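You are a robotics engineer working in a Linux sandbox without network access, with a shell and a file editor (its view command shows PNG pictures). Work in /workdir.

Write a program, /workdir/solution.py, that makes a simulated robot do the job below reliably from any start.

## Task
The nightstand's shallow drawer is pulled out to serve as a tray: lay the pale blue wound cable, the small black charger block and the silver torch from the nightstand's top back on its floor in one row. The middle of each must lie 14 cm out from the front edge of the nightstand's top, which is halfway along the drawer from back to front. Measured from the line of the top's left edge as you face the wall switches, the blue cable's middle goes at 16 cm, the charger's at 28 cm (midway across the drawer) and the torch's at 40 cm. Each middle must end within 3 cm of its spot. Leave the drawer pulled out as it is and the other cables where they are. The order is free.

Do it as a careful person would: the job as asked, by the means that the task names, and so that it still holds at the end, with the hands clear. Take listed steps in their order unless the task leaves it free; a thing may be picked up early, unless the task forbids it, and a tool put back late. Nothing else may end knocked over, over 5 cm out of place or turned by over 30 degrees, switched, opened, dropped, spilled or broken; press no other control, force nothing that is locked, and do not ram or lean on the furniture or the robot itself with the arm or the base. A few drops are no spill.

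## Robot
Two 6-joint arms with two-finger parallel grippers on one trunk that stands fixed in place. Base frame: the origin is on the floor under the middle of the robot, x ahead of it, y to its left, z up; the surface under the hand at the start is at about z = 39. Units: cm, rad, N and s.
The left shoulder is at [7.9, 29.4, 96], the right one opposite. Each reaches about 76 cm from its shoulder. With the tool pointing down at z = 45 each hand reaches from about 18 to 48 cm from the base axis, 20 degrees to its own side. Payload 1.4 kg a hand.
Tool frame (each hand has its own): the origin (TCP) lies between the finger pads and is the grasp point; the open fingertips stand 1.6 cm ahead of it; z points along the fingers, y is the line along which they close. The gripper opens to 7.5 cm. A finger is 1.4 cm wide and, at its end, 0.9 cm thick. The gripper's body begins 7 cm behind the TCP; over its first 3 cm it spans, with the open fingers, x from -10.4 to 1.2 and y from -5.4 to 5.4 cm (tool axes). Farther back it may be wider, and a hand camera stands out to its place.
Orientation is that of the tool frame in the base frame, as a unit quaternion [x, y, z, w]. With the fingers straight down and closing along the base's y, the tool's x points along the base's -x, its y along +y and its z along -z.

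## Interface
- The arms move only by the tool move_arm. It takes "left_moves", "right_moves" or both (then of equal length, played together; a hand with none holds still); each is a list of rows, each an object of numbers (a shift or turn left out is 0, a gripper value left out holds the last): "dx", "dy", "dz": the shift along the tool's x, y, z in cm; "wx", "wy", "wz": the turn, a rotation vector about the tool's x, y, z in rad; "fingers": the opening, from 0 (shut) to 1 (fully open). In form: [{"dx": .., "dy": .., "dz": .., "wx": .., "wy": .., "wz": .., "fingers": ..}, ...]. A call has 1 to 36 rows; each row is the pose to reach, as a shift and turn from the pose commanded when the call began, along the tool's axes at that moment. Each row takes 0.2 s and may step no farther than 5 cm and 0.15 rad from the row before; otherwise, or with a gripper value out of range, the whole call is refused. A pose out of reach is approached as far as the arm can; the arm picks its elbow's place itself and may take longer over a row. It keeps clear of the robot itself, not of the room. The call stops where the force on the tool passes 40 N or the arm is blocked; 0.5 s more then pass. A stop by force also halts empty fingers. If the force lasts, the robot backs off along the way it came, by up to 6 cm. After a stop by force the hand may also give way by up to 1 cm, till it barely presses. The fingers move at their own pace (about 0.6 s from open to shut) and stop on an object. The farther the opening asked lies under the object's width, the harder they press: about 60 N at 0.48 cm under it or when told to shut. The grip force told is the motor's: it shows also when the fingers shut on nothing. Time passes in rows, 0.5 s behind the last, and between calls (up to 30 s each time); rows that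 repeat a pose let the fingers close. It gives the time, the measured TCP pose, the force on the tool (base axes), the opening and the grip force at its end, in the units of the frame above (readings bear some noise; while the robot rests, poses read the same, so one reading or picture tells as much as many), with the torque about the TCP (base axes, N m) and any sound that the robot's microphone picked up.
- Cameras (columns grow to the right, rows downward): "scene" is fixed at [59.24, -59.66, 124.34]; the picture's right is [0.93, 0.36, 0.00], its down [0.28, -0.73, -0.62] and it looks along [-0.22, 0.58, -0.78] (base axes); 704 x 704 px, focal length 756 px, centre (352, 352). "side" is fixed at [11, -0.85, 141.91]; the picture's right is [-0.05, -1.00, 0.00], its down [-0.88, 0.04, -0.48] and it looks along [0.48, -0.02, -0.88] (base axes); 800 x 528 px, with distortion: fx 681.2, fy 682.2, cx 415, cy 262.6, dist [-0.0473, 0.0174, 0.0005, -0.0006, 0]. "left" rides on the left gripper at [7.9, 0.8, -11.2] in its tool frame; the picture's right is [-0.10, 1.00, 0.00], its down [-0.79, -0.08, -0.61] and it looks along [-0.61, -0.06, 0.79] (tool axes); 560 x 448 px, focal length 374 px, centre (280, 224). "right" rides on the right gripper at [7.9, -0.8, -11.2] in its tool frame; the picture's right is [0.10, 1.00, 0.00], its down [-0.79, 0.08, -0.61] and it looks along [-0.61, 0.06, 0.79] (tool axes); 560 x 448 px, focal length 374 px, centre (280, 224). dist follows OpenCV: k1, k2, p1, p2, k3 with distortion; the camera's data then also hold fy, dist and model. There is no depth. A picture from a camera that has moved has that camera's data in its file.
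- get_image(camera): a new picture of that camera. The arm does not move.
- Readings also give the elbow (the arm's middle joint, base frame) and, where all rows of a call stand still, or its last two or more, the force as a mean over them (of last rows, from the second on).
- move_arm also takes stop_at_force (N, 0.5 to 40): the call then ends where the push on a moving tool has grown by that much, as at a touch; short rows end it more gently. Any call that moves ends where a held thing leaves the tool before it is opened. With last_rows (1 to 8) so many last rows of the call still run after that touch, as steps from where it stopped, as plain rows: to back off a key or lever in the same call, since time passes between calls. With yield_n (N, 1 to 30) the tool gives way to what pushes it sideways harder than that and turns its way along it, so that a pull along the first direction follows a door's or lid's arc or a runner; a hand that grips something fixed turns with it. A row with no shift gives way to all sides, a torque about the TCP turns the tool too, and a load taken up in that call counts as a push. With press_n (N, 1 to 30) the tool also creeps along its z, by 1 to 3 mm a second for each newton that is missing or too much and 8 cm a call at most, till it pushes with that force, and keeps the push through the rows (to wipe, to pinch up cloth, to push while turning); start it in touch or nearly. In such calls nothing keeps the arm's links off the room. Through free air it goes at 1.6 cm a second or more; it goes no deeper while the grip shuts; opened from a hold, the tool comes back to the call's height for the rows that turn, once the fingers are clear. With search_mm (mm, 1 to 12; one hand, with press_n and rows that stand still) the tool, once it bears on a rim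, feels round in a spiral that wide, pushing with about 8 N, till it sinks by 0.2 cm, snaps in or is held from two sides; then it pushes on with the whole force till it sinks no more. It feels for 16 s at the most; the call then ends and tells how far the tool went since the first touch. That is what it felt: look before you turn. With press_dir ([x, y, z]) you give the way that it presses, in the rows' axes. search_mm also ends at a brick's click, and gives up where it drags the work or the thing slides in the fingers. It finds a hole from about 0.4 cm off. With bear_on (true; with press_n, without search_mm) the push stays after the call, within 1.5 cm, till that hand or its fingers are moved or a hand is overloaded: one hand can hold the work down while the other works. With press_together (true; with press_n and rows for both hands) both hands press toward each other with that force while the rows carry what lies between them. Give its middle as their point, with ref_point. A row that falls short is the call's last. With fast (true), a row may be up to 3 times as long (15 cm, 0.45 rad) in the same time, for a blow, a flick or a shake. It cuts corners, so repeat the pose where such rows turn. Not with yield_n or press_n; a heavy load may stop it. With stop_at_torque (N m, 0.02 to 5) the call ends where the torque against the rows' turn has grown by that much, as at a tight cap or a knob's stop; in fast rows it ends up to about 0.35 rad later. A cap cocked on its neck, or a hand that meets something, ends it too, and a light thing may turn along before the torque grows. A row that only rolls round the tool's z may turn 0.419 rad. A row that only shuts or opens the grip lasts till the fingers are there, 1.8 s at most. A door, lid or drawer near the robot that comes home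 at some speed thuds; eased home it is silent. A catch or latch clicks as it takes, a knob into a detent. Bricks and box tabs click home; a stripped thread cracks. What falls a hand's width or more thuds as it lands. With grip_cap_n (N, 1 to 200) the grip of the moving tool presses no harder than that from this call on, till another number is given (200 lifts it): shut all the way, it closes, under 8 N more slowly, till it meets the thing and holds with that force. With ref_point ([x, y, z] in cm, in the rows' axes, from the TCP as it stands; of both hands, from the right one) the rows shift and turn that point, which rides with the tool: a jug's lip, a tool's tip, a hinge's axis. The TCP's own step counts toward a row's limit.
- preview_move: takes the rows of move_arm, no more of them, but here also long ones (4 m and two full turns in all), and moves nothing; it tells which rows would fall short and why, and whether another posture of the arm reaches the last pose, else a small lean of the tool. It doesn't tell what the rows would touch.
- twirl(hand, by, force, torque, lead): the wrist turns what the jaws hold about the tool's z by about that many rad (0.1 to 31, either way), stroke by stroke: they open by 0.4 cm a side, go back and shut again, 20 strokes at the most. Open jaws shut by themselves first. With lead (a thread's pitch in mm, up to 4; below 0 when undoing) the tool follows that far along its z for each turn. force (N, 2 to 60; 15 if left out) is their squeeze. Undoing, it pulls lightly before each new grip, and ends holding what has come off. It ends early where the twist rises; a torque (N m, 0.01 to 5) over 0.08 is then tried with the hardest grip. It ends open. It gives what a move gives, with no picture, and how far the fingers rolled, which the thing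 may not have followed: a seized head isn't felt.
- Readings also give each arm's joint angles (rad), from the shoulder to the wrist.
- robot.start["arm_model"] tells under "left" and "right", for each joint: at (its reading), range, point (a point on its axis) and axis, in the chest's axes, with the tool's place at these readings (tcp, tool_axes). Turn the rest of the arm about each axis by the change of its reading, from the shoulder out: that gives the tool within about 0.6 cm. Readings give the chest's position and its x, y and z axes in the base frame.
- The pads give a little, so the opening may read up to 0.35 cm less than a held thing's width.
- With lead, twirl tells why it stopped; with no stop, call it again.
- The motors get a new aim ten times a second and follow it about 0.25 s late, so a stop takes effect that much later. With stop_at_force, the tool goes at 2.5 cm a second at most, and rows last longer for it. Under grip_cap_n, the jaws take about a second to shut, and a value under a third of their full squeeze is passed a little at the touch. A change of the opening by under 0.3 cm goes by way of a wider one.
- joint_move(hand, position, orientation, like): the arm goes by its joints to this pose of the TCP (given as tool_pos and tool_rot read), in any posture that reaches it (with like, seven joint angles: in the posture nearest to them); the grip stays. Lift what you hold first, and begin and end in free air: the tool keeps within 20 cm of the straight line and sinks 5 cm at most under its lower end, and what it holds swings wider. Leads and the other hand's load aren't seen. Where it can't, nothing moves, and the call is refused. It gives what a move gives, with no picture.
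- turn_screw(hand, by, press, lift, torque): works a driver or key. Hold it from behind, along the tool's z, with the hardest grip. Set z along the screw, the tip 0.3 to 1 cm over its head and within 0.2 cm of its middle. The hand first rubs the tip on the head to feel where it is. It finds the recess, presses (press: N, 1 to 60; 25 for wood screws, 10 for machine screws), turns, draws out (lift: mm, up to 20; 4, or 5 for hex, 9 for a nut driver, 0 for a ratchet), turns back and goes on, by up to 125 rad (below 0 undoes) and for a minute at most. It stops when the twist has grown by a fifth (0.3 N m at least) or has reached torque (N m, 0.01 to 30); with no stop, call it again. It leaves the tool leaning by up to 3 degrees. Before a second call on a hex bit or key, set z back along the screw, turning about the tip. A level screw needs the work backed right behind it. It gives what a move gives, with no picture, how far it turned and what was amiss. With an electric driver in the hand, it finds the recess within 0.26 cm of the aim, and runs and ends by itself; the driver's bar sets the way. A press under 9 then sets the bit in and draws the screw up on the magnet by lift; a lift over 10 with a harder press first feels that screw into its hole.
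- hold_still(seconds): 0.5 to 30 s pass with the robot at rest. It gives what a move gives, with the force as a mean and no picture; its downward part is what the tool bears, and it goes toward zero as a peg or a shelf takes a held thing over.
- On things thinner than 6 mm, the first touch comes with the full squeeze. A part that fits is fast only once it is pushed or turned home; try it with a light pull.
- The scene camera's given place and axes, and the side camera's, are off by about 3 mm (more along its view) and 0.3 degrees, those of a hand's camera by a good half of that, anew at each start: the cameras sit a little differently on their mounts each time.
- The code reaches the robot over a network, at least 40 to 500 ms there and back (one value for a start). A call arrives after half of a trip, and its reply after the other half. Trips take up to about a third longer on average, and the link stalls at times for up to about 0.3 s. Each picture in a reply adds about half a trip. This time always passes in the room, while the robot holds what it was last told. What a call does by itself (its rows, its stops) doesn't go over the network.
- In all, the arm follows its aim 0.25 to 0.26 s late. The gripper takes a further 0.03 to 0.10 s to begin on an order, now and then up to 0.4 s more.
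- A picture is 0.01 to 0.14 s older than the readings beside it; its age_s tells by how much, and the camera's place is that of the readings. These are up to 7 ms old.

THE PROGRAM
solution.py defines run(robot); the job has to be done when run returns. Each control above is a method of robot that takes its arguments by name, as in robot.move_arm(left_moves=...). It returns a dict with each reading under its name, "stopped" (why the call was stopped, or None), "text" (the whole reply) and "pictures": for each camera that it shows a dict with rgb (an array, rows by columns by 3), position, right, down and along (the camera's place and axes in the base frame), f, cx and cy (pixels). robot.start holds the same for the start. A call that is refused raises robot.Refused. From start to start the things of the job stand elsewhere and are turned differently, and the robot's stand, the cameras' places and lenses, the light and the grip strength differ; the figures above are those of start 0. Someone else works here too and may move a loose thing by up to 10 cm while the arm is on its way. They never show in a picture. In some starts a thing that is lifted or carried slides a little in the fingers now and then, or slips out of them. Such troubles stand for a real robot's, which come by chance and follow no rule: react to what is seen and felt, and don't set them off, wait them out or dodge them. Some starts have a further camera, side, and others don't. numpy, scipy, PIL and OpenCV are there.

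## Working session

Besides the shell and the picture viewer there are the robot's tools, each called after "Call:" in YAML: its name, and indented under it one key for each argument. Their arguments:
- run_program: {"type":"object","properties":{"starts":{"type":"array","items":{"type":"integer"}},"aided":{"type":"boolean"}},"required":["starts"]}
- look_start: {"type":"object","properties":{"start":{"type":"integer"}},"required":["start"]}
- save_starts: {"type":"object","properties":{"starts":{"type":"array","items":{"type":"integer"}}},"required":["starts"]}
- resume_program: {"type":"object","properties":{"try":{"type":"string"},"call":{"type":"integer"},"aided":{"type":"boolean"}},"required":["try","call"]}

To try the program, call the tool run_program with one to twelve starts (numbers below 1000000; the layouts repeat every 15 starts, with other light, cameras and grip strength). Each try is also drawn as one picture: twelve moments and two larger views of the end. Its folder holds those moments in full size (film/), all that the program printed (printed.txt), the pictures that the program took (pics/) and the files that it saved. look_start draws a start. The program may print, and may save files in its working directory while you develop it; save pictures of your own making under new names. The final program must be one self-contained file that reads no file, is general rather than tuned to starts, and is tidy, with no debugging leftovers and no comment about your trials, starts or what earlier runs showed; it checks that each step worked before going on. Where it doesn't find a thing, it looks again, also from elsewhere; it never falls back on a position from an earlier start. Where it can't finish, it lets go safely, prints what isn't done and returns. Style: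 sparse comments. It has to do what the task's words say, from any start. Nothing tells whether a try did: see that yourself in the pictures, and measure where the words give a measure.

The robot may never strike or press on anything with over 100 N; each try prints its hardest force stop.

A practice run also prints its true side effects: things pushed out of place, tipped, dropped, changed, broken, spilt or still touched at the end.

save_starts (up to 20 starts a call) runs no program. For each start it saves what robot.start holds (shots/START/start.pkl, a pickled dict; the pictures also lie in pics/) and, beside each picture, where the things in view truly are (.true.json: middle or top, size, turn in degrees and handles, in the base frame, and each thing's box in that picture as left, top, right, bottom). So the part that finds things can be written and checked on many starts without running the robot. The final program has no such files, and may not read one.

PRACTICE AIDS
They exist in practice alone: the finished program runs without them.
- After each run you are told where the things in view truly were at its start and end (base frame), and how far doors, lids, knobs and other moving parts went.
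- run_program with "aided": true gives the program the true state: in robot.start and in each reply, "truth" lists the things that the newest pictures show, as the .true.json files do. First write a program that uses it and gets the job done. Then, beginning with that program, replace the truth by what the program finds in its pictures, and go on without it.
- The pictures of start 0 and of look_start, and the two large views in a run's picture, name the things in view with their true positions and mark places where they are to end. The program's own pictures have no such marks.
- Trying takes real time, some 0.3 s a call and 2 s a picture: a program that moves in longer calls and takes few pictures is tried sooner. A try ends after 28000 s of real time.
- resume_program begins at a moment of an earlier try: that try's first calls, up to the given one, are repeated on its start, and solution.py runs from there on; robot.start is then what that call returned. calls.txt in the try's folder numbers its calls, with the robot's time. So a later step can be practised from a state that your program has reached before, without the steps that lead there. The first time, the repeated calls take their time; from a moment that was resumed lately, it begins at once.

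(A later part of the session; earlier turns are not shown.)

Call:
run_program:
  starts: [150012,150013,150014,150015,150016,150017,150018,150019,150020,150021,150022,150023]

```text
start 150012: the program ran to its end; ended at 295 s after 188 calls; force stops 0; side effects: none; picture: runs/079_start150012/film.png
truly, at the start (base frame, cm): charger middle [56.7, 12.0, 53.1], turned -90.0 degrees; nightstand drawer top [38.0, 5.0, 39.0], turned -90.0 degrees; torch middle [67.6, -17.1, 54.2], turned 0.0 degrees; wound cable middle [58.6, 22.3, 52.9], turned 85.0 degrees; wound cable middle [60.4, -2.1, 53.4], turned -139.0 degrees; wound cable middle [46.8, -12.9, 40.1], turned -90.0 degrees; nightstand drawer middle [40.0, 5.0, 41.9], slid to 30.0 (shut 0.0, open 30.0); small plug middle [61.8, 5.3, 52.3], turned 123.0 degrees; wide plug middle [73.3, -8.2, 52.4], turned -171.0 degrees; handset middle [36.4, -52.7, 60.6], turned -90.0 degrees
truly, at the end (base frame, cm): charger middle [36.7, 6.3, 40.1], turned -138.0 degrees; nightstand drawer top [38.0, 5.0, 39.0], turned -90.0 degrees; torch middle [37.4, -6.9, 41.2], turned 34.0 degrees; wound cable middle [38.3, 18.6, 39.9], turned 130.0 degrees; handset cord middle [12.2, -58.3, 55.9]; hash key middle [32.3, -62.8, 58.5], slid to -0.0 (shut 0.0, open 0.2); zero key middle [32.3, -60.6, 58.5], slid to -0.0 (shut 0.0, open 0.2); star key middle [32.3, -58.4, 58.5], slid to -0.0 (shut 0.0, open 0.2); nine key middle [34.7, -62.8, 58.5], slid to -0.0 (shut 0.0, open 0.2); eight key middle [34.7, -60.6, 58.5], slid to -0.0 (shut 0.0, open 0.2); seven key middle [34.7, -58.4, 58.5], slid to -0.0 (shut 0.0, open 0.2)
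truly, parts that move: nightstand drawer slides from 0 (shut) to 300 (open) mm: 300 at the start, 300 to 300 on the way, 300 at the end; hash key slides from 0 (shut) to 2 (open) mm: -0 at the start, -0 to -0 on the way, -0 at the end; zero key slides from 0 (shut) to 2 (open) mm: -0 at the start, -0 to -0 on the way, -0 at the end; star key slides from 0 (shut) to 2 (open) mm: -0 at the start, -0 to -0 on the way, -0 at the end; nine key slides from 0 (shut) to 2 (open) mm: -0 at the start, -0 to -0 on the way, -0 at the end; eight key slides from 0 (shut) to 2 (open) mm: -0 at the start, -0 to -0 on the way, -0 at the end; seven key slides from 0 (shut) to 2 (open) mm: -0 at the start, -0 to -0 on the way, -0 at the end; night light switch turns from -4 (shut) to 4 (open) degrees: -4.5 at the start, -4.5 to -4.5 on the way, -4.5 at the end
Done: the torch lies 0.5 cm from its spot.
Done: the cable lies 1.6 cm from its spot.
Done: the charger lies 1.8 cm from its spot.

start 150013: the program ran to its end; ended at 287 s after 182 calls; force stops 0; side effects: none; picture: runs/079_start150013/film.png
truly, at the start (base frame, cm): charger middle [56.7, 2.0, 53.1], turned -90.0 degrees; nightstand drawer top [38.0, -5.0, 39.0], turned -90.0 degrees; torch middle [69.0, -25.8, 54.2], turned 0.0 degrees; wound cable middle [55.1, 14.6, 52.9], turned -180.0 degrees; small plug middle [61.8, -4.7, 52.3], turned 123.0 degrees; wound cable middle [60.4, -12.1, 53.4], turned -139.0 degrees; nightstand drawer middle [40.0, -5.0, 41.9], slid to 30.0 (shut 0.0, open 30.0)
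truly, at the end (base frame, cm): charger middle [37.2, -3.8, 40.1], turned -148.0 degrees; nightstand drawer top [38.0, -5.0, 39.0], turned -90.0 degrees; torch middle [37.0, -16.9, 41.2], turned 26.0 degrees; wound cable middle [37.1, 8.6, 39.9], turned 150.0 degrees; handset cord middle [12.2, -68.3, 55.9]; star key middle [32.3, -68.4, 58.5], slid to -0.0 (shut 0.0, open 0.2); zero key middle [32.3, -70.6, 58.5], slid to -0.0 (shut 0.0, open 0.2); hash key middle [32.3, -72.8, 58.5], slid to -0.0 (shut 0.0, open 0.2); handset middle [36.4, -62.7, 60.6], turned -90.0 degrees; seven key middle [34.7, -68.4, 58.5], slid to -0.0 (shut 0.0, open 0.2); eight key middle [34.7, -70.6, 58.5], slid to -0.0 (shut 0.0, open 0.2); nine key middle [34.7, -72.8, 58.5], slid to -0.0 (shut 0.0, open 0.2)
truly, parts that move: nightstand drawer slides from 0 (shut) to 300 (open) mm: 300 at the start, 300 to 300 on the way, 300 at the end; star key slides from 0 (shut) to 2 (open) mm: -0 at the start, -0 to -0 on the way, -0 at the end; zero key slides from 0 (shut) to 2 (open) mm: -0 at the start, -0 to -0 on the way, -0 at the end; hash key slides from 0 (shut) to 2 (open) mm: -0 at the start, -0 to -0 on the way, -0 at the end; seven key slides from 0 (shut) to 2 (open) mm: -0 at the start, -0 to -0 on the way, -0 at the end; eight key slides from 0 (shut) to 2 (open) mm: -0 at the start, -0 to -0 on the way, -0 at the end; nine key slides from 0 (shut) to 2 (open) mm: -0 at the start, -0 to -0 on the way, -0 at the end; please clean switch turns from -4 (shut) to 4 (open) degrees: -4.5 at the start, -4.5 to -4.5 on the way, -4.5 at the end
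Done: the torch lies 1.0 cm from its spot.
Done: the cable lies 1.7 cm from its spot.
Done: the charger lies 1.6 cm from its spot.

start 150014: the program ran to its end; ended at 389 s after 255 calls; force stops 0; side effects: none; picture: runs/079_start150014/film.png
truly, at the start (base frame, cm): charger middle [61.7, 7.0, 53.1], turned -90.0 degrees; nightstand drawer top [43.0, 0.0, 39.0], turned -90.0 degrees; torch middle [67.7, -22.6, 54.2], turned 0.0 degrees; wound cable middle [60.5, 15.8, 52.9], turned -83.0 degrees; wound cable middle [65.4, -7.1, 53.4], turned -139.0 degrees; nightstand drawer middle [45.0, 0.0, 41.9], slid to 30.0 (shut 0.0, open 30.0); wound cable middle [51.8, -17.9, 40.1], turned -90.0 degrees; small plug middle [66.8, 0.3, 52.3], turned 123.0 degrees
truly, at the end (base frame, cm): charger middle [42.2, 0.8, 40.1], turned -153.0 degrees; nightstand drawer top [43.0, 0.0, 39.0], turned -90.0 degrees; torch middle [43.2, -11.1, 41.2], turned 38.0 degrees; wound cable middle [43.4, 12.6, 39.9], turned 20.0 degrees; handset cord middle [17.2, -63.3, 55.9]; star key middle [37.3, -63.4, 58.5], slid to -0.0 (shut 0.0, open 0.2); zero key middle [37.3, -65.6, 58.5], slid to -0.0 (shut 0.0, open 0.2)
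truly, parts that move: nightstand drawer slides from 0 (shut) to 300 (open) mm: 300 at the start, 300 to 300 on the way, 300 at the end; star key slides from 0 (shut) to 2 (open) mm: -0 at the start, -0 to -0 on the way, -0 at the end; zero key slides from 0 (shut) to 2 (open) mm: -0 at the start, -0 to -0 on the way, -0 at the end; hash key slides from 0 (shut) to 2 (open) mm: -0 at the start, -0 to -0 on the way, -0 at the end; hall light switch turns from -4 (shut) to 4 (open) degrees: 4.5 at the start, 4.5 to 4.5 on the way, 4.5 at the end; please clean switch turns from -4 (shut) to 4 (open) degrees: -4.5 at the start, -4.5 to -4.5 on the way, -4.5 at the end; room light switch turns from -4 (shut) to 4 (open) degrees: 4.5 at the start, 4.5 to 4.5 on the way, 4.5 at the end; wall bed lamp switch turns from -4 (shut) to 4 (open) degrees: -4.5 at the start, -4.5 to -4.5 on the way, -4.5 at the end
The torch does not lie as the survey showed.
Done: the torch lies 0.8 cm from its spot.
Done: the cable lies 0.6 cm from its spot.
Done: the charger lies 1.2 cm from its spot.

start 150015: the program ran to its end; ended at 302 s after 179 calls; force stops 0; side effects: none; picture: runs/079_start150015/film.png
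truly, at the start (base frame, cm): charger middle [51.7, 2.0, 53.1], turned -90.0 degrees; nightstand drawer top [33.0, -5.0, 39.0], turned -90.0 degrees; torch middle [64.0, -24.7, 54.2], turned 0.0 degrees; wound cable middle [53.5, 9.7, 52.9], turned -86.0 degrees; wound cable middle [55.4, -12.1, 53.4], turned -139.0 degrees; small plug middle [56.8, -4.6, 52.3], turned 123.0 degrees; wide plug middle [68.3, -18.2, 52.4], turned -171.0 degrees; wound cable middle [41.8, -22.9, 40.1], turned -90.0 degrees; nightstand drawer middle [35.0, -5.0, 41.9], slid to 30.0 (shut 0.0, open 30.0); telephone line middle [61.9, -52.9, 54.4]
truly, at the end (base frame, cm): charger middle [32.2, -3.8, 40.1], turned 177.0 degrees; nightstand drawer top [33.0, -5.0, 39.0], turned -90.0 degrees; torch middle [32.9, -16.5, 41.2], turned 21.0 degrees; wound cable middle [33.5, 7.9, 39.9], turned 35.0 degrees; handset cord middle [7.2, -68.3, 55.9]; star key middle [27.3, -68.4, 58.5], slid to -0.0 (shut 0.0, open 0.2); zero key middle [27.3, -70.6, 58.5], slid to -0.0 (shut 0.0, open 0.2); hash key middle [27.3, -72.8, 58.5], slid to -0.0 (shut 0.0, open 0.2); handset middle [31.4, -62.7, 60.6], turned -90.0 degrees; seven key middle [29.7, -68.4, 58.5], slid to -0.0 (shut 0.0, open 0.2); eight key middle [29.7, -70.6, 58.5], slid to -0.0 (shut 0.0, open 0.2); nine key middle [29.7, -72.8, 58.5], slid to -0.0 (shut 0.0, open 0.2); telephone middle [31.5, -67.5, 57.1], turned -90.0 degrees
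truly, parts that move: nightstand drawer slides from 0 (shut) to 300 (open) mm: 300 at the start, 300 to 300 on the way, 300 at the end; night light switch turns from -4 (shut) to 4 (open) degrees: -4.5 at the start, -4.5 to -4.5 on the way, -4.5 at the end; window bed lamp switch turns from -4 (shut) to 4 (open) degrees: -4.5 at the start, -4.5 to -4.5 on the way, -4.5 at the end; wall bed lamp switch turns from -4 (shut) to 4 (open) degrees: -4.5 at the start, -4.5 to -4.5 on the way, -4.5 at the end; room light switch turns from -4 (shut) to 4 (open) degrees: 4.5 at the start, 4.5 to 4.5 on the way, 4.5 at the end; hall light switch turns from -4 (shut) to 4 (open) degrees: 4.5 at the start, 4.5 to 4.5 on the way, 4.5 at the end; star key slides from 0 (shut) to 2 (open) mm: -0 at the start, -0 to -0 on the way, -0 at the end; zero key slides from 0 (shut) to 2 (open) mm: -0 at the start, -0 to -0 on the way, -0 at the end
Done: the torch lies 0.5 cm from its spot.
Done: the cable lies 1.0 cm from its spot.
Done: the charger lies 1.3 cm from its spot.

start 150016: the program ran to its end; ended at 535 s after 321 calls; force stops 0; side effects: none; picture: runs/079_start150016/film.png
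truly, at the start (base frame, cm): charger middle [51.7, 7.0, 53.1], turned -90.0 degrees; nightstand drawer top [33.0, 0.0, 39.0], turned -90.0 degrees; torch middle [63.4, -23.1, 54.2], turned 0.0 degrees; wound cable middle [50.1, 16.4, 52.9], turned 13.0 degrees; small plug middle [56.8, 0.4, 52.3], turned 123.0 degrees; wound cable middle [55.4, -7.1, 53.4], turned -139.0 degrees; nightstand drawer middle [35.0, 0.0, 41.9], slid to 30.0 (shut 0.0, open 30.0)
truly, at the end (base frame, cm): charger middle [32.7, 0.6, 40.1], turned -133.0 degrees; nightstand drawer top [33.0, 0.0, 39.0], turned -90.0 degrees; torch middle [32.1, -12.4, 41.2], turned 27.0 degrees; wound cable middle [32.6, 12.7, 39.9], turned -1.0 degrees; handset cord middle [7.2, -63.3, 55.9]; star key middle [27.3, -63.4, 58.5], slid to -0.0 (shut 0.0, open 0.2); zero key middle [27.3, -65.6, 58.5], slid to -0.0 (shut 0.0, open 0.2); hash key middle [27.3, -67.8, 58.5], slid to -0.0 (shut 0.0, open 0.2); seven key middle [29.7, -63.4, 58.5], slid to -0.0 (shut 0.0, open 0.2); eight key middle [29.7, -65.6, 58.5], slid to -0.0 (shut 0.0, open 0.2); handset middle [31.4, -57.7, 60.6], turned -90.0 degrees; nine key middle [29.7, -67.8, 58.5], slid to -0.0 (shut 0.0, open 0.2); four key middle [32.1, -63.4, 58.5], slid to -0.0 (shut 0.0, open 0.2); five key middle [32.1, -65.6, 58.5], slid to -0.0 (shut 0.0, open 0.2); six key middle [32.1, -67.8, 58.5], slid to -0.0 (shut 0.0, open 0.2); telephone middle [31.5, -62.5, 57.1], turned -90.0 degrees
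truly, parts that move: nightstand drawer slides from 0 (shut) to 300 (open) mm: 300 at the start, 300 to 300 on the way, 300 at the end; star key slides from 0 (shut) to 2 (open) mm: -0 at the start, -0 to -0 on the way, -0 at the end; zero key slides from 0 (shut) to 2 (open) mm: -0 at the start, -0 to -0 on the way, -0 at the end; hash key slides from 0 (shut) to 2 (open) mm: -0 at the start, -0 to -0 on the way, -0 at the end; seven key slides from 0 (shut) to 2 (open) mm: -0 at the start, -0 to -0 on the way, -0 at the end; eight key slides from 0 (shut) to 2 (open) mm: -0 at the start, -0 to -0 on the way, -0 at the end; nine key slides from 0 (shut) to 2 (open) mm: -0 at the start, -0 to -0 on the way, -0 at the end; four key slides from 0 (shut) to 2 (open) mm: -0 at the start, -0 to -0 on the way, -0 at the end
The right arm was stopped: stopped in row 4 (right hand): the held thing left the tool; the commanded pose is now the measured one
The fingers got no firm hold of the torch.
The fingers got no firm hold of the torch.
The charger does not lie as the survey showed.
Done: the torch lies 1.0 cm from its spot.
Done: the cable lies 0.8 cm from its spot.
Done: the charger lies 1.1 cm from its spot.

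start 150017: the program ran to its end; ended at 378 s after 231 calls; force stops 0; side effects: none; picture: runs/079_start150017/film.png
truly, at the start (base frame, cm): charger middle [51.7, 12.0, 53.1], turned -90.0 degrees; nightstand drawer top [33.0, 5.0, 39.0], turned -90.0 degrees; torch middle [65.5, -19.4, 54.2], turned 0.0 degrees; wound cable middle [52.8, 21.5, 52.9], turned -135.0 degrees; small plug middle [56.8, 5.4, 52.3], turned 123.0 degrees; wound cable middle [55.4, -2.1, 53.4], turned -139.0 degrees; wound cable middle [41.8, -12.9, 40.1], turned -90.0 degrees; nightstand drawer middle [35.0, 5.0, 41.9], slid to 30.0 (shut 0.0, open 30.0); handset middle [31.4, -52.7, 60.6], turned -90.0 degrees; wide plug middle [68.3, -8.2, 52.4], turned -171.0 degrees; charging cable middle [75.0, 7.9, 52.3]
truly, at the end (base frame, cm): charger middle [32.2, 6.2, 40.1], turned -120.0 degrees; nightstand drawer top [33.0, 5.0, 39.0], turned -90.0 degrees; torch middle [33.2, -6.0, 41.2], turned 23.0 degrees; wound cable middle [32.4, 18.1, 39.9], turned -154.0 degrees; handset cord middle [7.2, -58.3, 55.9]; zero key middle [27.3, -60.6, 58.5], slid to -0.0 (shut 0.0, open 0.2); hash key middle [27.3, -62.8, 58.5], slid to -0.0 (shut 0.0, open 0.2); star key middle [27.3, -58.4, 58.5], slid to -0.0 (shut 0.0, open 0.2); eight key middle [29.7, -60.6, 58.5], slid to -0.0 (shut 0.0, open 0.2); nine key middle [29.7, -62.8, 58.5], slid to -0.0 (shut 0.0, open 0.2); seven key middle [29.7, -58.4, 58.5], slid to -0.0 (shut 0.0, open 0.2); handset middle [31.4, -52.7, 60.6], turned -90.0 degrees; five key middle [32.1, -60.6, 58.5], slid to -0.0 (shut 0.0, open 0.2); six key middle [32.1, -62.8, 58.5], slid to -0.0 (shut 0.0, open 0.2); four key middle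 [32.1, -58.4, 58.5], slid to -0.0 (shut 0.0, open 0.2); telephone middle [31.5, -57.5, 57.1], turned -90.0 degrees
truly, parts that move: nightstand drawer slides from 0 (shut) to 300 (open) mm: 300 at the start, 300 to 300 on the way, 300 at the end; zero key slides from 0 (shut) to 2 (open) mm: -0 at the start, -0 to -0 on the way, -0 at the end; hash key slides from 0 (shut) to 2 (open) mm: -0 at the start, -0 to -0 on the way, -0 at the end; star key slides from 0 (shut) to 2 (open) mm: -0 at the start, -0 to -0 on the way, -0 at the end; eight key slides from 0 (shut) to 2 (open) mm: -0 at the start, -0 to -0 on the way, -0 at the end; nine key slides from 0 (shut) to 2 (open) mm: -0 at the start, -0 to -0 on the way, -0 at the end; seven key slides from 0 (shut) to 2 (open) mm: -0 at the start, -0 to -0 on the way, -0 at the end; five key slides from 0 (shut) to 2 (open) mm: -0 at the start, -0 to -0 on the way, -0 at the end
The torch does not lie as the survey showed.
Done: the torch lies 0.8 cm from its spot.
Done: the cable lies 1.4 cm from its spot.
Done: the charger lies 1.5 cm from its spot.

start 150018: the program ran to its end; ended at 304 s after 179 calls; force stops 0; side effects: none; picture: runs/079_start150018/film.png
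truly, at the start (base frame, cm): charger middle [51.7, 7.0, 53.1], turned -90.0 degrees; nightstand drawer top [33.0, 0.0, 39.0], turned -90.0 degrees; torch middle [69.7, -25.2, 54.2], turned 0.0 degrees; wound cable middle [50.9, 16.3, 52.9], turned 28.0 degrees; wound cable middle [55.4, -7.1, 53.4], turned -139.0 degrees; small plug middle [56.8, 0.4, 52.3], turned 123.0 degrees; wound cable middle [41.8, -17.9, 40.1], turned -90.0 degrees; nightstand drawer middle [35.0, 0.0, 41.9], slid to 30.0 (shut 0.0, open 30.0); wide plug middle [68.3, -13.2, 52.4], turned -171.0 degrees; handset middle [31.4, -57.7, 60.6], turned -90.0 degrees; charging cable middle [75.0, 2.9, 52.3]
truly, at the end (base frame, cm): charger middle [32.6, 1.3, 40.1], turned -132.0 degrees; nightstand drawer top [33.0, 0.0, 39.0], turned -90.0 degrees; torch middle [32.1, -12.1, 41.2], turned 21.0 degrees; wound cable middle [32.8, 12.0, 39.9], turned 1.0 degrees; handset cord middle [7.2, -63.3, 55.9]; star key middle [27.3, -63.4, 58.5], slid to -0.0 (shut 0.0, open 0.2); zero key middle [27.3, -65.6, 58.5], slid to -0.0 (shut 0.0, open 0.2); hash key middle [27.3, -67.8, 58.5], slid to -0.0 (shut 0.0, open 0.2); seven key middle [29.7, -63.4, 58.5], slid to -0.0 (shut 0.0, open 0.2); handset middle [31.4, -57.7, 60.6], turned -90.0 degrees; eight key middle [29.7, -65.6, 58.5], slid to -0.0 (shut 0.0, open 0.2); nine key middle [29.7, -67.8, 58.5], slid to -0.0 (shut 0.0, open 0.2); four key middle [32.1, -63.4, 58.5], slid to -0.0 (shut 0.0, open 0.2); five key middle [32.1, -65.6, 58.5], slid to -0.0 (shut 0.0, open 0.2); six key middle [32.1, -67.8, 58.5], slid to -0.0 (shut 0.0, open 0.2); telephone middle [31.5, -62.5, 57.1], turned -90.0 degrees
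truly, parts that move: nightstand drawer slides from 0 (shut) to 300 (open) mm: 300 at the start, 299.9 to 300 on the way, 299.9 at the end; star key slides from 0 (shut) to 2 (open) mm: -0 at the start, -0 to -0 on the way, -0 at the end; zero key slides from 0 (shut) to 2 (open) mm: -0 at the start, -0 to -0 on the way, -0 at the end; hash key slides from 0 (shut) to 2 (open) mm: -0 at the start, -0 to -0 on the way, -0 at the end; seven key slides from 0 (shut) to 2 (open) mm: -0 at the start, -0 to -0 on the way, -0 at the end; eight key slides from 0 (shut) to 2 (open) mm: -0 at the start, -0 to -0 on the way, -0 at the end; nine key slides from 0 (shut) to 2 (open) mm: -0 at the start, -0 to -0 on the way, -0 at the end; four key slides from 0 (shut) to 2 (open) mm: -0 at the start, -0 to -0 on the way, -0 at the end
Done: the torch lies 0.8 cm from its spot.
Done: the cable lies 0.1 cm from its spot.
Done: the charger lies 1.8 cm from its spot.

start 150019: the program ran to its end; ended at 303 s after 177 calls; force stops 0; side effects: none; picture: runs/079_start150019/film.png
truly, at the start (base frame, cm): charger middle [56.7, 7.0, 53.1], turned -90.0 degrees; nightstand drawer top [38.0, 0.0, 39.0], turned -90.0 degrees; torch middle [65.3, -18.3, 54.2], turned 0.0 degrees; wound cable middle [58.0, 19.9, 52.9], turned 103.0 degrees; small plug middle [61.8, 0.3, 52.3], turned 123.0 degrees; wound cable middle [60.4, -7.1, 53.4], turned -139.0 degrees; nightstand drawer middle [40.0, 0.0, 41.9], slid to 30.0 (shut 0.0, open 30.0); wound cable middle [46.8, -17.9, 40.1], turned -90.0 degrees
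truly, at the end (base frame, cm): charger middle [37.6, 0.9, 40.1], turned -143.0 degrees; nightstand drawer top [38.0, 0.0, 39.0], turned -90.0 degrees; torch middle [38.8, -11.4, 41.2], turned 27.0 degrees; wound cable middle [38.2, 13.0, 39.9], turned 132.0 degrees; handset cord middle [12.2, -63.3, 55.9]; star key middle [32.3, -63.4, 58.5], slid to -0.0 (shut 0.0, open 0.2); zero key middle [32.3, -65.6, 58.5], slid to -0.0 (shut 0.0, open 0.2); hash key middle [32.3, -67.8, 58.5], slid to -0.0 (shut 0.0, open 0.2); seven key middle [34.7, -63.4, 58.5], slid to -0.0 (shut 0.0, open 0.2); handset middle [36.4, -57.7, 60.6], turned -90.0 degrees; eight key middle [34.7, -65.6, 58.5], slid to -0.0 (shut 0.0, open 0.2); nine key middle [34.7, -67.8, 58.5], slid to -0.0 (shut 0.0, open 0.2); four key middle [37.1, -63.4, 58.5], slid to -0.0 (shut 0.0, open 0.2); five key middle [37.1, -65.6, 58.5], slid to -0.0 (shut 0.0, open 0.2); six key middle [37.1, -67.8, 58.5], slid to -0.0 (shut 0.0, open 0.2); telephone middle [36.5, -62.5, 57.1], turned -90.0 degrees
truly, parts that move: nightstand drawer slides from 0 (shut) to 300 (open) mm: 300 at the start, 300 to 300 on the way, 300 at the end; star key slides from 0 (shut) to 2 (open) mm: -0 at the start, -0 to -0 on the way, -0 at the end; zero key slides from 0 (shut) to 2 (open) mm: -0 at the start, -0 to -0 on the way, -0 at the end; hash key slides from 0 (shut) to 2 (open) mm: -0 at the start, -0 to -0 on the way, -0 at the end; seven key slides from 0 (shut) to 2 (open) mm: -0 at the start, -0 to -0 on the way, -0 at the end; eight key slides from 0 (shut) to 2 (open) mm: -0 at the start, -0 to -0 on the way, -0 at the end; nine key slides from 0 (shut) to 2 (open) mm: -0 at the start, -0 to -0 on the way, -0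 at the end; four key slides from 0 (shut) to 2 (open) mm: -0 at the start, -0 to -0 on the way, -0 at the end
Done: the torch lies 0.8 cm from its spot.
Done: the cable lies 0.9 cm from its spot.
Done: the charger lies 1.3 cm from its spot.

start 150020: the program ran to its end; ended at 504 s after 317 calls; force stops 0; side effects: none; picture: runs/079_start150020/film.png
truly, at the start (base frame, cm): charger middle [51.7, 12.0, 53.1], turned -90.0 degrees; nightstand drawer top [33.0, 5.0, 39.0], turned -90.0 degrees; torch middle [65.4, -19.4, 54.2], turned 0.0 degrees; wound cable middle [53.7, 20.5, 52.9], turned -78.0 degrees; wound cable middle [55.4, -2.1, 53.4], turned -139.0 degrees; small plug middle [56.8, 5.4, 52.3], turned 123.0 degrees; nightstand drawer middle [35.0, 5.0, 41.9], slid to 30.0 (shut 0.0, open 30.0); wound cable middle [41.8, -12.9, 40.1], turned -90.0 degrees; wide plug middle [68.3, -8.2, 52.4], turned -171.0 degrees; handset middle [31.4, -52.7, 60.6], turned -90.0 degrees; telephone line middle [61.9, -42.9, 54.4]
truly, at the end (base frame, cm): charger middle [32.0, 5.3, 40.1], turned -116.0 degrees; nightstand drawer top [33.0, 5.0, 39.0], turned -90.0 degrees; torch middle [32.2, -7.1, 41.2], turned 28.0 degrees; wound cable middle [32.5, 18.6, 39.9], turned -67.0 degrees; handset cord middle [7.2, -58.3, 55.9]; hash key middle [27.3, -62.8, 58.5], slid to -0.0 (shut 0.0, open 0.2); zero key middle [27.3, -60.6, 58.5], slid to -0.0 (shut 0.0, open 0.2); star key middle [27.3, -58.4, 58.5], slid to -0.0 (shut 0.0, open 0.2); nine key middle [29.7, -62.8, 58.5], slid to -0.0 (shut 0.0, open 0.2); eight key middle [29.7, -60.6, 58.5], slid to -0.0 (shut 0.0, open 0.2); seven key middle [29.7, -58.4, 58.5], slid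 to -0.0 (shut 0.0, open 0.2); handset middle [31.4, -52.7, 60.6], turned -90.0 degrees; six key middle [32.1, -62.8, 58.5], slid to -0.0 (shut 0.0, open 0.2); five key middle [32.1, -60.6, 58.5], slid to -0.0 (shut 0.0, open 0.2); four key middle [32.1, -58.4, 58.5], slid to -0.0 (shut 0.0, open 0.2); telephone middle [31.5, -57.5, 57.1], turned -90.0 degrees
truly, parts that move: nightstand drawer slides from 0 (shut) to 300 (open) mm: 300 at the start, 300 to 300 on the way, 300 at the end; hash key slides from 0 (shut) to 2 (open) mm: -0 at the start, -0 to -0 on the way, -0 at the end; zero key slides from 0 (shut) to 2 (open) mm: -0 at the start, -0 to -0 on the way, -0 at the end; star key slides from 0 (shut) to 2 (open) mm: -0 at the start, -0 to -0 on the way, -0 at the end; nine key slides from 0 (shut) to 2 (open) mm: -0 at the start, -0 to -0 on the way, -0 at the end; eight key slides from 0 (shut) to 2 (open) mm: -0 at the start, -0 to -0 on the way, -0 at the end; seven key slides from 0 (shut) to 2 (open) mm: -0 at the start, -0 to -0 on the way, -0 at the end; six key slides from 0 (shut) to 2 (open) mm: -0 at the start, -0 to -0 on the way, -0 at the end
The left arm was stopped: stopped in row 13 (left hand): the held thing left the tool; the commanded pose is now the measured one
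The cable does not lie as the survey showed.
The fingers got no firm hold of the cable.
The cable does not lie as the survey showed.
Done: the torch lies 0.8 cm from its spot.
Done: the cable lies 1.8 cm from its spot.
Done: the charger lies 0.8 cm from its spot.

start 150021: the program ran to its end; ended at 397 s after 270 calls; force stops 0; side effects: none; picture: runs/079_start150021/film.png
truly, at the start (base frame, cm): charger middle [56.7, 2.0, 53.1], turned -90.0 degrees; nightstand drawer top [38.0, -5.0, 39.0], turned -90.0 degrees; torch middle [67.4, -30.6, 54.2], turned 0.0 degrees; wound cable middle [58.7, 12.4, 52.9], turned 166.0 degrees; wound cable middle [60.4, -12.1, 53.4], turned -139.0 degrees; small plug middle [61.8, -4.7, 52.3], turned 123.0 degrees; wound cable middle [46.8, -22.9, 40.1], turned -90.0 degrees; wide plug middle [73.3, -18.2, 52.4], turned -171.0 degrees; handset middle [36.4, -62.7, 60.6], turned -90.0 degrees; nightstand drawer middle [40.0, -5.0, 41.9], slid to 30.0 (shut 0.0, open 30.0); telephone line middle [66.9, -52.9, 54.4]
truly, at the end (base frame, cm): charger middle [37.4, -4.5, 40.1], turned -140.0 degrees; nightstand drawer top [38.0, -5.0, 39.0], turned -90.0 degrees; torch middle [37.2, -16.6, 41.2], turned 30.0 degrees; wound cable middle [36.8, 8.3, 39.9], turned -144.0 degrees; handset cord middle [12.2, -68.3, 55.9]; star key middle [32.3, -68.4, 58.5], slid to -0.0 (shut 0.0, open 0.2); zero key middle [32.3, -70.6, 58.5], slid to -0.0 (shut 0.0, open 0.2); hash key middle [32.3, -72.8, 58.5], slid to -0.0 (shut 0.0, open 0.2); handset middle [36.4, -62.7, 60.6], turned -90.0 degrees; seven key middle [34.7, -68.4, 58.5], slid to -0.0 (shut 0.0, open 0.2); eight key middle [34.7, -70.6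, 58.5], slid to -0.0 (shut 0.0, open 0.2); nine key middle [34.7, -72.8, 58.5], slid to -0.0 (shut 0.0, open 0.2)
truly, parts that move: nightstand drawer slides from 0 (shut) to 300 (open) mm: 300 at the start, 299.9 to 300 on the way, 299.9 at the end; star key slides from 0 (shut) to 2 (open) mm: -0 at the start, -0 to -0 on the way, -0 at the end; zero key slides from 0 (shut) to 2 (open) mm: -0 at the start, -0 to -0 on the way, -0 at the end; hash key slides from 0 (shut) to 2 (open) mm: -0 at the start, -0 to -0 on the way, -0 at the end; seven key slides from 0 (shut) to 2 (open) mm: -0 at the start, -0 to -0 on the way, -0 at the end; eight key slides from 0 (shut) to 2 (open) mm: -0 at the start, -0 to -0 on the way, -0 at the end; nine key slides from 0 (shut) to 2 (open) mm: -0 at the start, -0 to -0 on the way, -0 at the end; room light switch turns from -4 (shut) to 4 (open) degrees: 4.5 at the start, 4.5 to 4.5 on the way, 4.5 at the end
The charger does not lie as the survey showed.
Done: the torch lies 0.8 cm from its spot.
Done: the cable lies 1.7 cm from its spot.
Done: the charger lies 0.9 cm from its spot.

start 150022: the program ran to its end; ended at 329 s after 224 calls; force stops 0; side effects: none; picture: runs/079_start150022/film.png
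truly, at the start (base frame, cm): charger middle [56.7, 7.0, 53.1], turned -90.0 degrees; nightstand drawer top [38.0, 0.0, 39.0], turned -90.0 degrees; torch middle [66.8, -22.0, 54.2], turned 0.0 degrees; wound cable middle [58.0, 15.1, 52.9], turned 128.0 degrees; wound cable middle [60.4, -7.1, 53.4], turned -139.0 degrees; small plug middle [61.8, 0.3, 52.3], turned 123.0 degrees
truly, at the end (base frame, cm): charger middle [37.1, 0.7, 40.1], turned -144.0 degrees; nightstand drawer top [38.0, 0.0, 39.0], turned -90.0 degrees; torch middle [36.4, -12.2, 41.2], turned 30.0 degrees; wound cable middle [36.6, 12.3, 39.9], turned -87.0 degrees; handset cord middle [12.2, -63.3, 55.9]; star key middle [32.3, -63.4, 58.5], slid to -0.0 (shut 0.0, open 0.2); zero key middle [32.3, -65.6, 58.5], slid to -0.0 (shut 0.0, open 0.2); hash key middle [32.3, -67.8, 58.5], slid to -0.0 (shut 0.0, open 0.2); seven key middle [34.7, -63.4, 58.5], slid to -0.0 (shut 0.0, open 0.2); eight key middle [34.7, -65.6, 58.5], slid to -0.0 (shut 0.0, open 0.2); handset middle [36.4, -57.7, 60.6], turned -90.0 degrees; nine key middle [34.7, -67.8, 58.5], slid to -0.0 (shut 0.0, open 0.2); four key middle [37.1, -63.4, 58.5], slid to -0.0 (shut 0.0, open 0.2); five key middle [37.1, -65.6, 58.5], slid to -0.0 (shut 0.0, open 0.2)
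truly, parts that move: star key slides from 0 (shut) to 2 (open) mm: -0 at the start, -0 to -0 on the way, -0 at the end; zero key slides from 0 (shut) to 2 (open) mm: -0 at the start, -0 to -0 on the way, -0 at the end; hash key slides from 0 (shut) to 2 (open) mm: -0 at the start, -0 to -0 on the way, -0 at the end; seven key slides from 0 (shut) to 2 (open) mm: -0 at the start, -0 to -0 on the way, -0 at the end; eight key slides from 0 (shut) to 2 (open) mm: -0 at the start, -0 to -0 on the way, -0 at the end; nine key slides from 0 (shut) to 2 (open) mm: -0 at the start, -0 to -0 on the way, -0 at the end; four key slides from 0 (shut) to 2 (open) mm: -0 at the start, -0 to -0 on the way, -0 at the end; nightstand drawer slides from 0 (shut) to 300 (open) mm: 300 at the start, 299.9 to 300 on the way, 299.9 at the end
Done: the torch lies 1.7 cm from its spot.
Done: the cable lies 1.3 cm from its spot.
Done: the charger lies 1.3 cm from its spot.

start 150023: the program ran to its end; ended at 266 s after 186 calls; force stops 0; side effects: none; picture: runs/079_start150023/film.png
truly, at the start (base frame, cm): charger middle [51.7, 12.0, 53.1], turned -90.0 degrees; nightstand drawer top [33.0, 5.0, 39.0], turned -90.0 degrees; torch middle [64.1, -16.0, 54.2], turned 0.0 degrees; wound cable middle [53.4, 22.2, 52.9], turned 125.0 degrees; small plug middle [56.8, 5.4, 52.3], turned 123.0 degrees; wound cable middle [55.4, -2.1, 53.4], turned -139.0 degrees; nightstand drawer middle [35.0, 5.0, 41.9], slid to 30.0 (shut 0.0, open 30.0); wide plug middle [68.3, -8.2, 52.4], turned -171.0 degrees; wound cable middle [41.8, -12.9, 40.1], turned -90.0 degrees; charging cable middle [75.0, 7.9, 52.3]; handset middle [31.4, -52.7, 60.6], turned -90.0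 degrees; telephone line middle [61.9, -42.9, 54.4]; do not disturb switch middle [89.1, 17.3, 78.8], turned to -4.5 degrees (shut -4.0, open 4.0)
truly, at the end (base frame, cm): charger middle [32.3, 5.7, 40.1], turned -123.0 degrees; nightstand drawer top [33.0, 5.0, 39.0], turned -90.0 degrees; torch middle [31.7, -7.3, 41.2], turned 30.0 degrees; wound cable middle [33.4, 18.0, 39.9], turned 126.0 degrees; handset cord middle [7.2, -58.3, 55.9]; hash key middle [27.3, -62.8, 58.5], slid to -0.0 (shut 0.0, open 0.2); zero key middle [27.3, -60.6, 58.5], slid to -0.0 (shut 0.0, open 0.2); star key middle [27.3, -58.4, 58.5], slid to -0.0 (shut 0.0, open 0.2); nine key middle [29.7, -62.8, 58.5], slid to -0.0 (shut 0.0, open 0.2); eight key middle [29.7, -60.6, 58.5], slid to -0.0 (shut 0.0, open 0.2); seven key middle [29.7, -58.4, 58.5], slid to -0.0 (shut 0.0, open 0.2); handset middle [31.4, -52.7, 60.6], turned -90.0 degrees; six key middle [32.1, -62.8, 58.5], slid to -0.0 (shut 0.0, open 0.2); five key middle [32.1, -60.6, 58.5], slid to -0.0 (shut 0.0, open 0.2); four key middle [32.1, -58.4, 58.5], slid to -0.0 (shut 0.0, open 0.2); telephone middle [31.5, -57.5, 57.1], turned -90.0 degrees
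truly, parts that move: nightstand drawer slides from 0 (shut) to 300 (open) mm: 300 at the start, 300 to 300 on the way, 300 at the end; do not disturb switch turns from -4 (shut) to 4 (open) degrees: -4.5 at the start, -4.5 to -4.5 on the way, -4.5 at the end; zero key slides from 0 (shut) to 2 (open) mm: -0 at the start, -0 to -0 on the way, -0 at the end; star key slides from 0 (shut) to 2 (open) mm: -0 at the start, -0 to -0 on the way, -0 at the end; nine key slides from 0 (shut) to 2 (open) mm: -0 at the start, -0 to -0 on the way, -0 at the end; eight key slides from 0 (shut) to 2 (open) mm: -0 at the start, -0 to -0 on the way, -0 at the end; seven key slides from 0 (shut) to 2 (open) mm: -0 at the start, -0 to -0 on the way, -0 at the end; six key slides from 0 (shut) to 2 (open) mm: -0 at the start, -0 to -0 on the way, -0 at the end
Done: the torch lies 1.5 cm from its spot.
Done: the cable lies 1.0 cm from its spot.
Done: the charger lies 1.1 cm from its spot.
```

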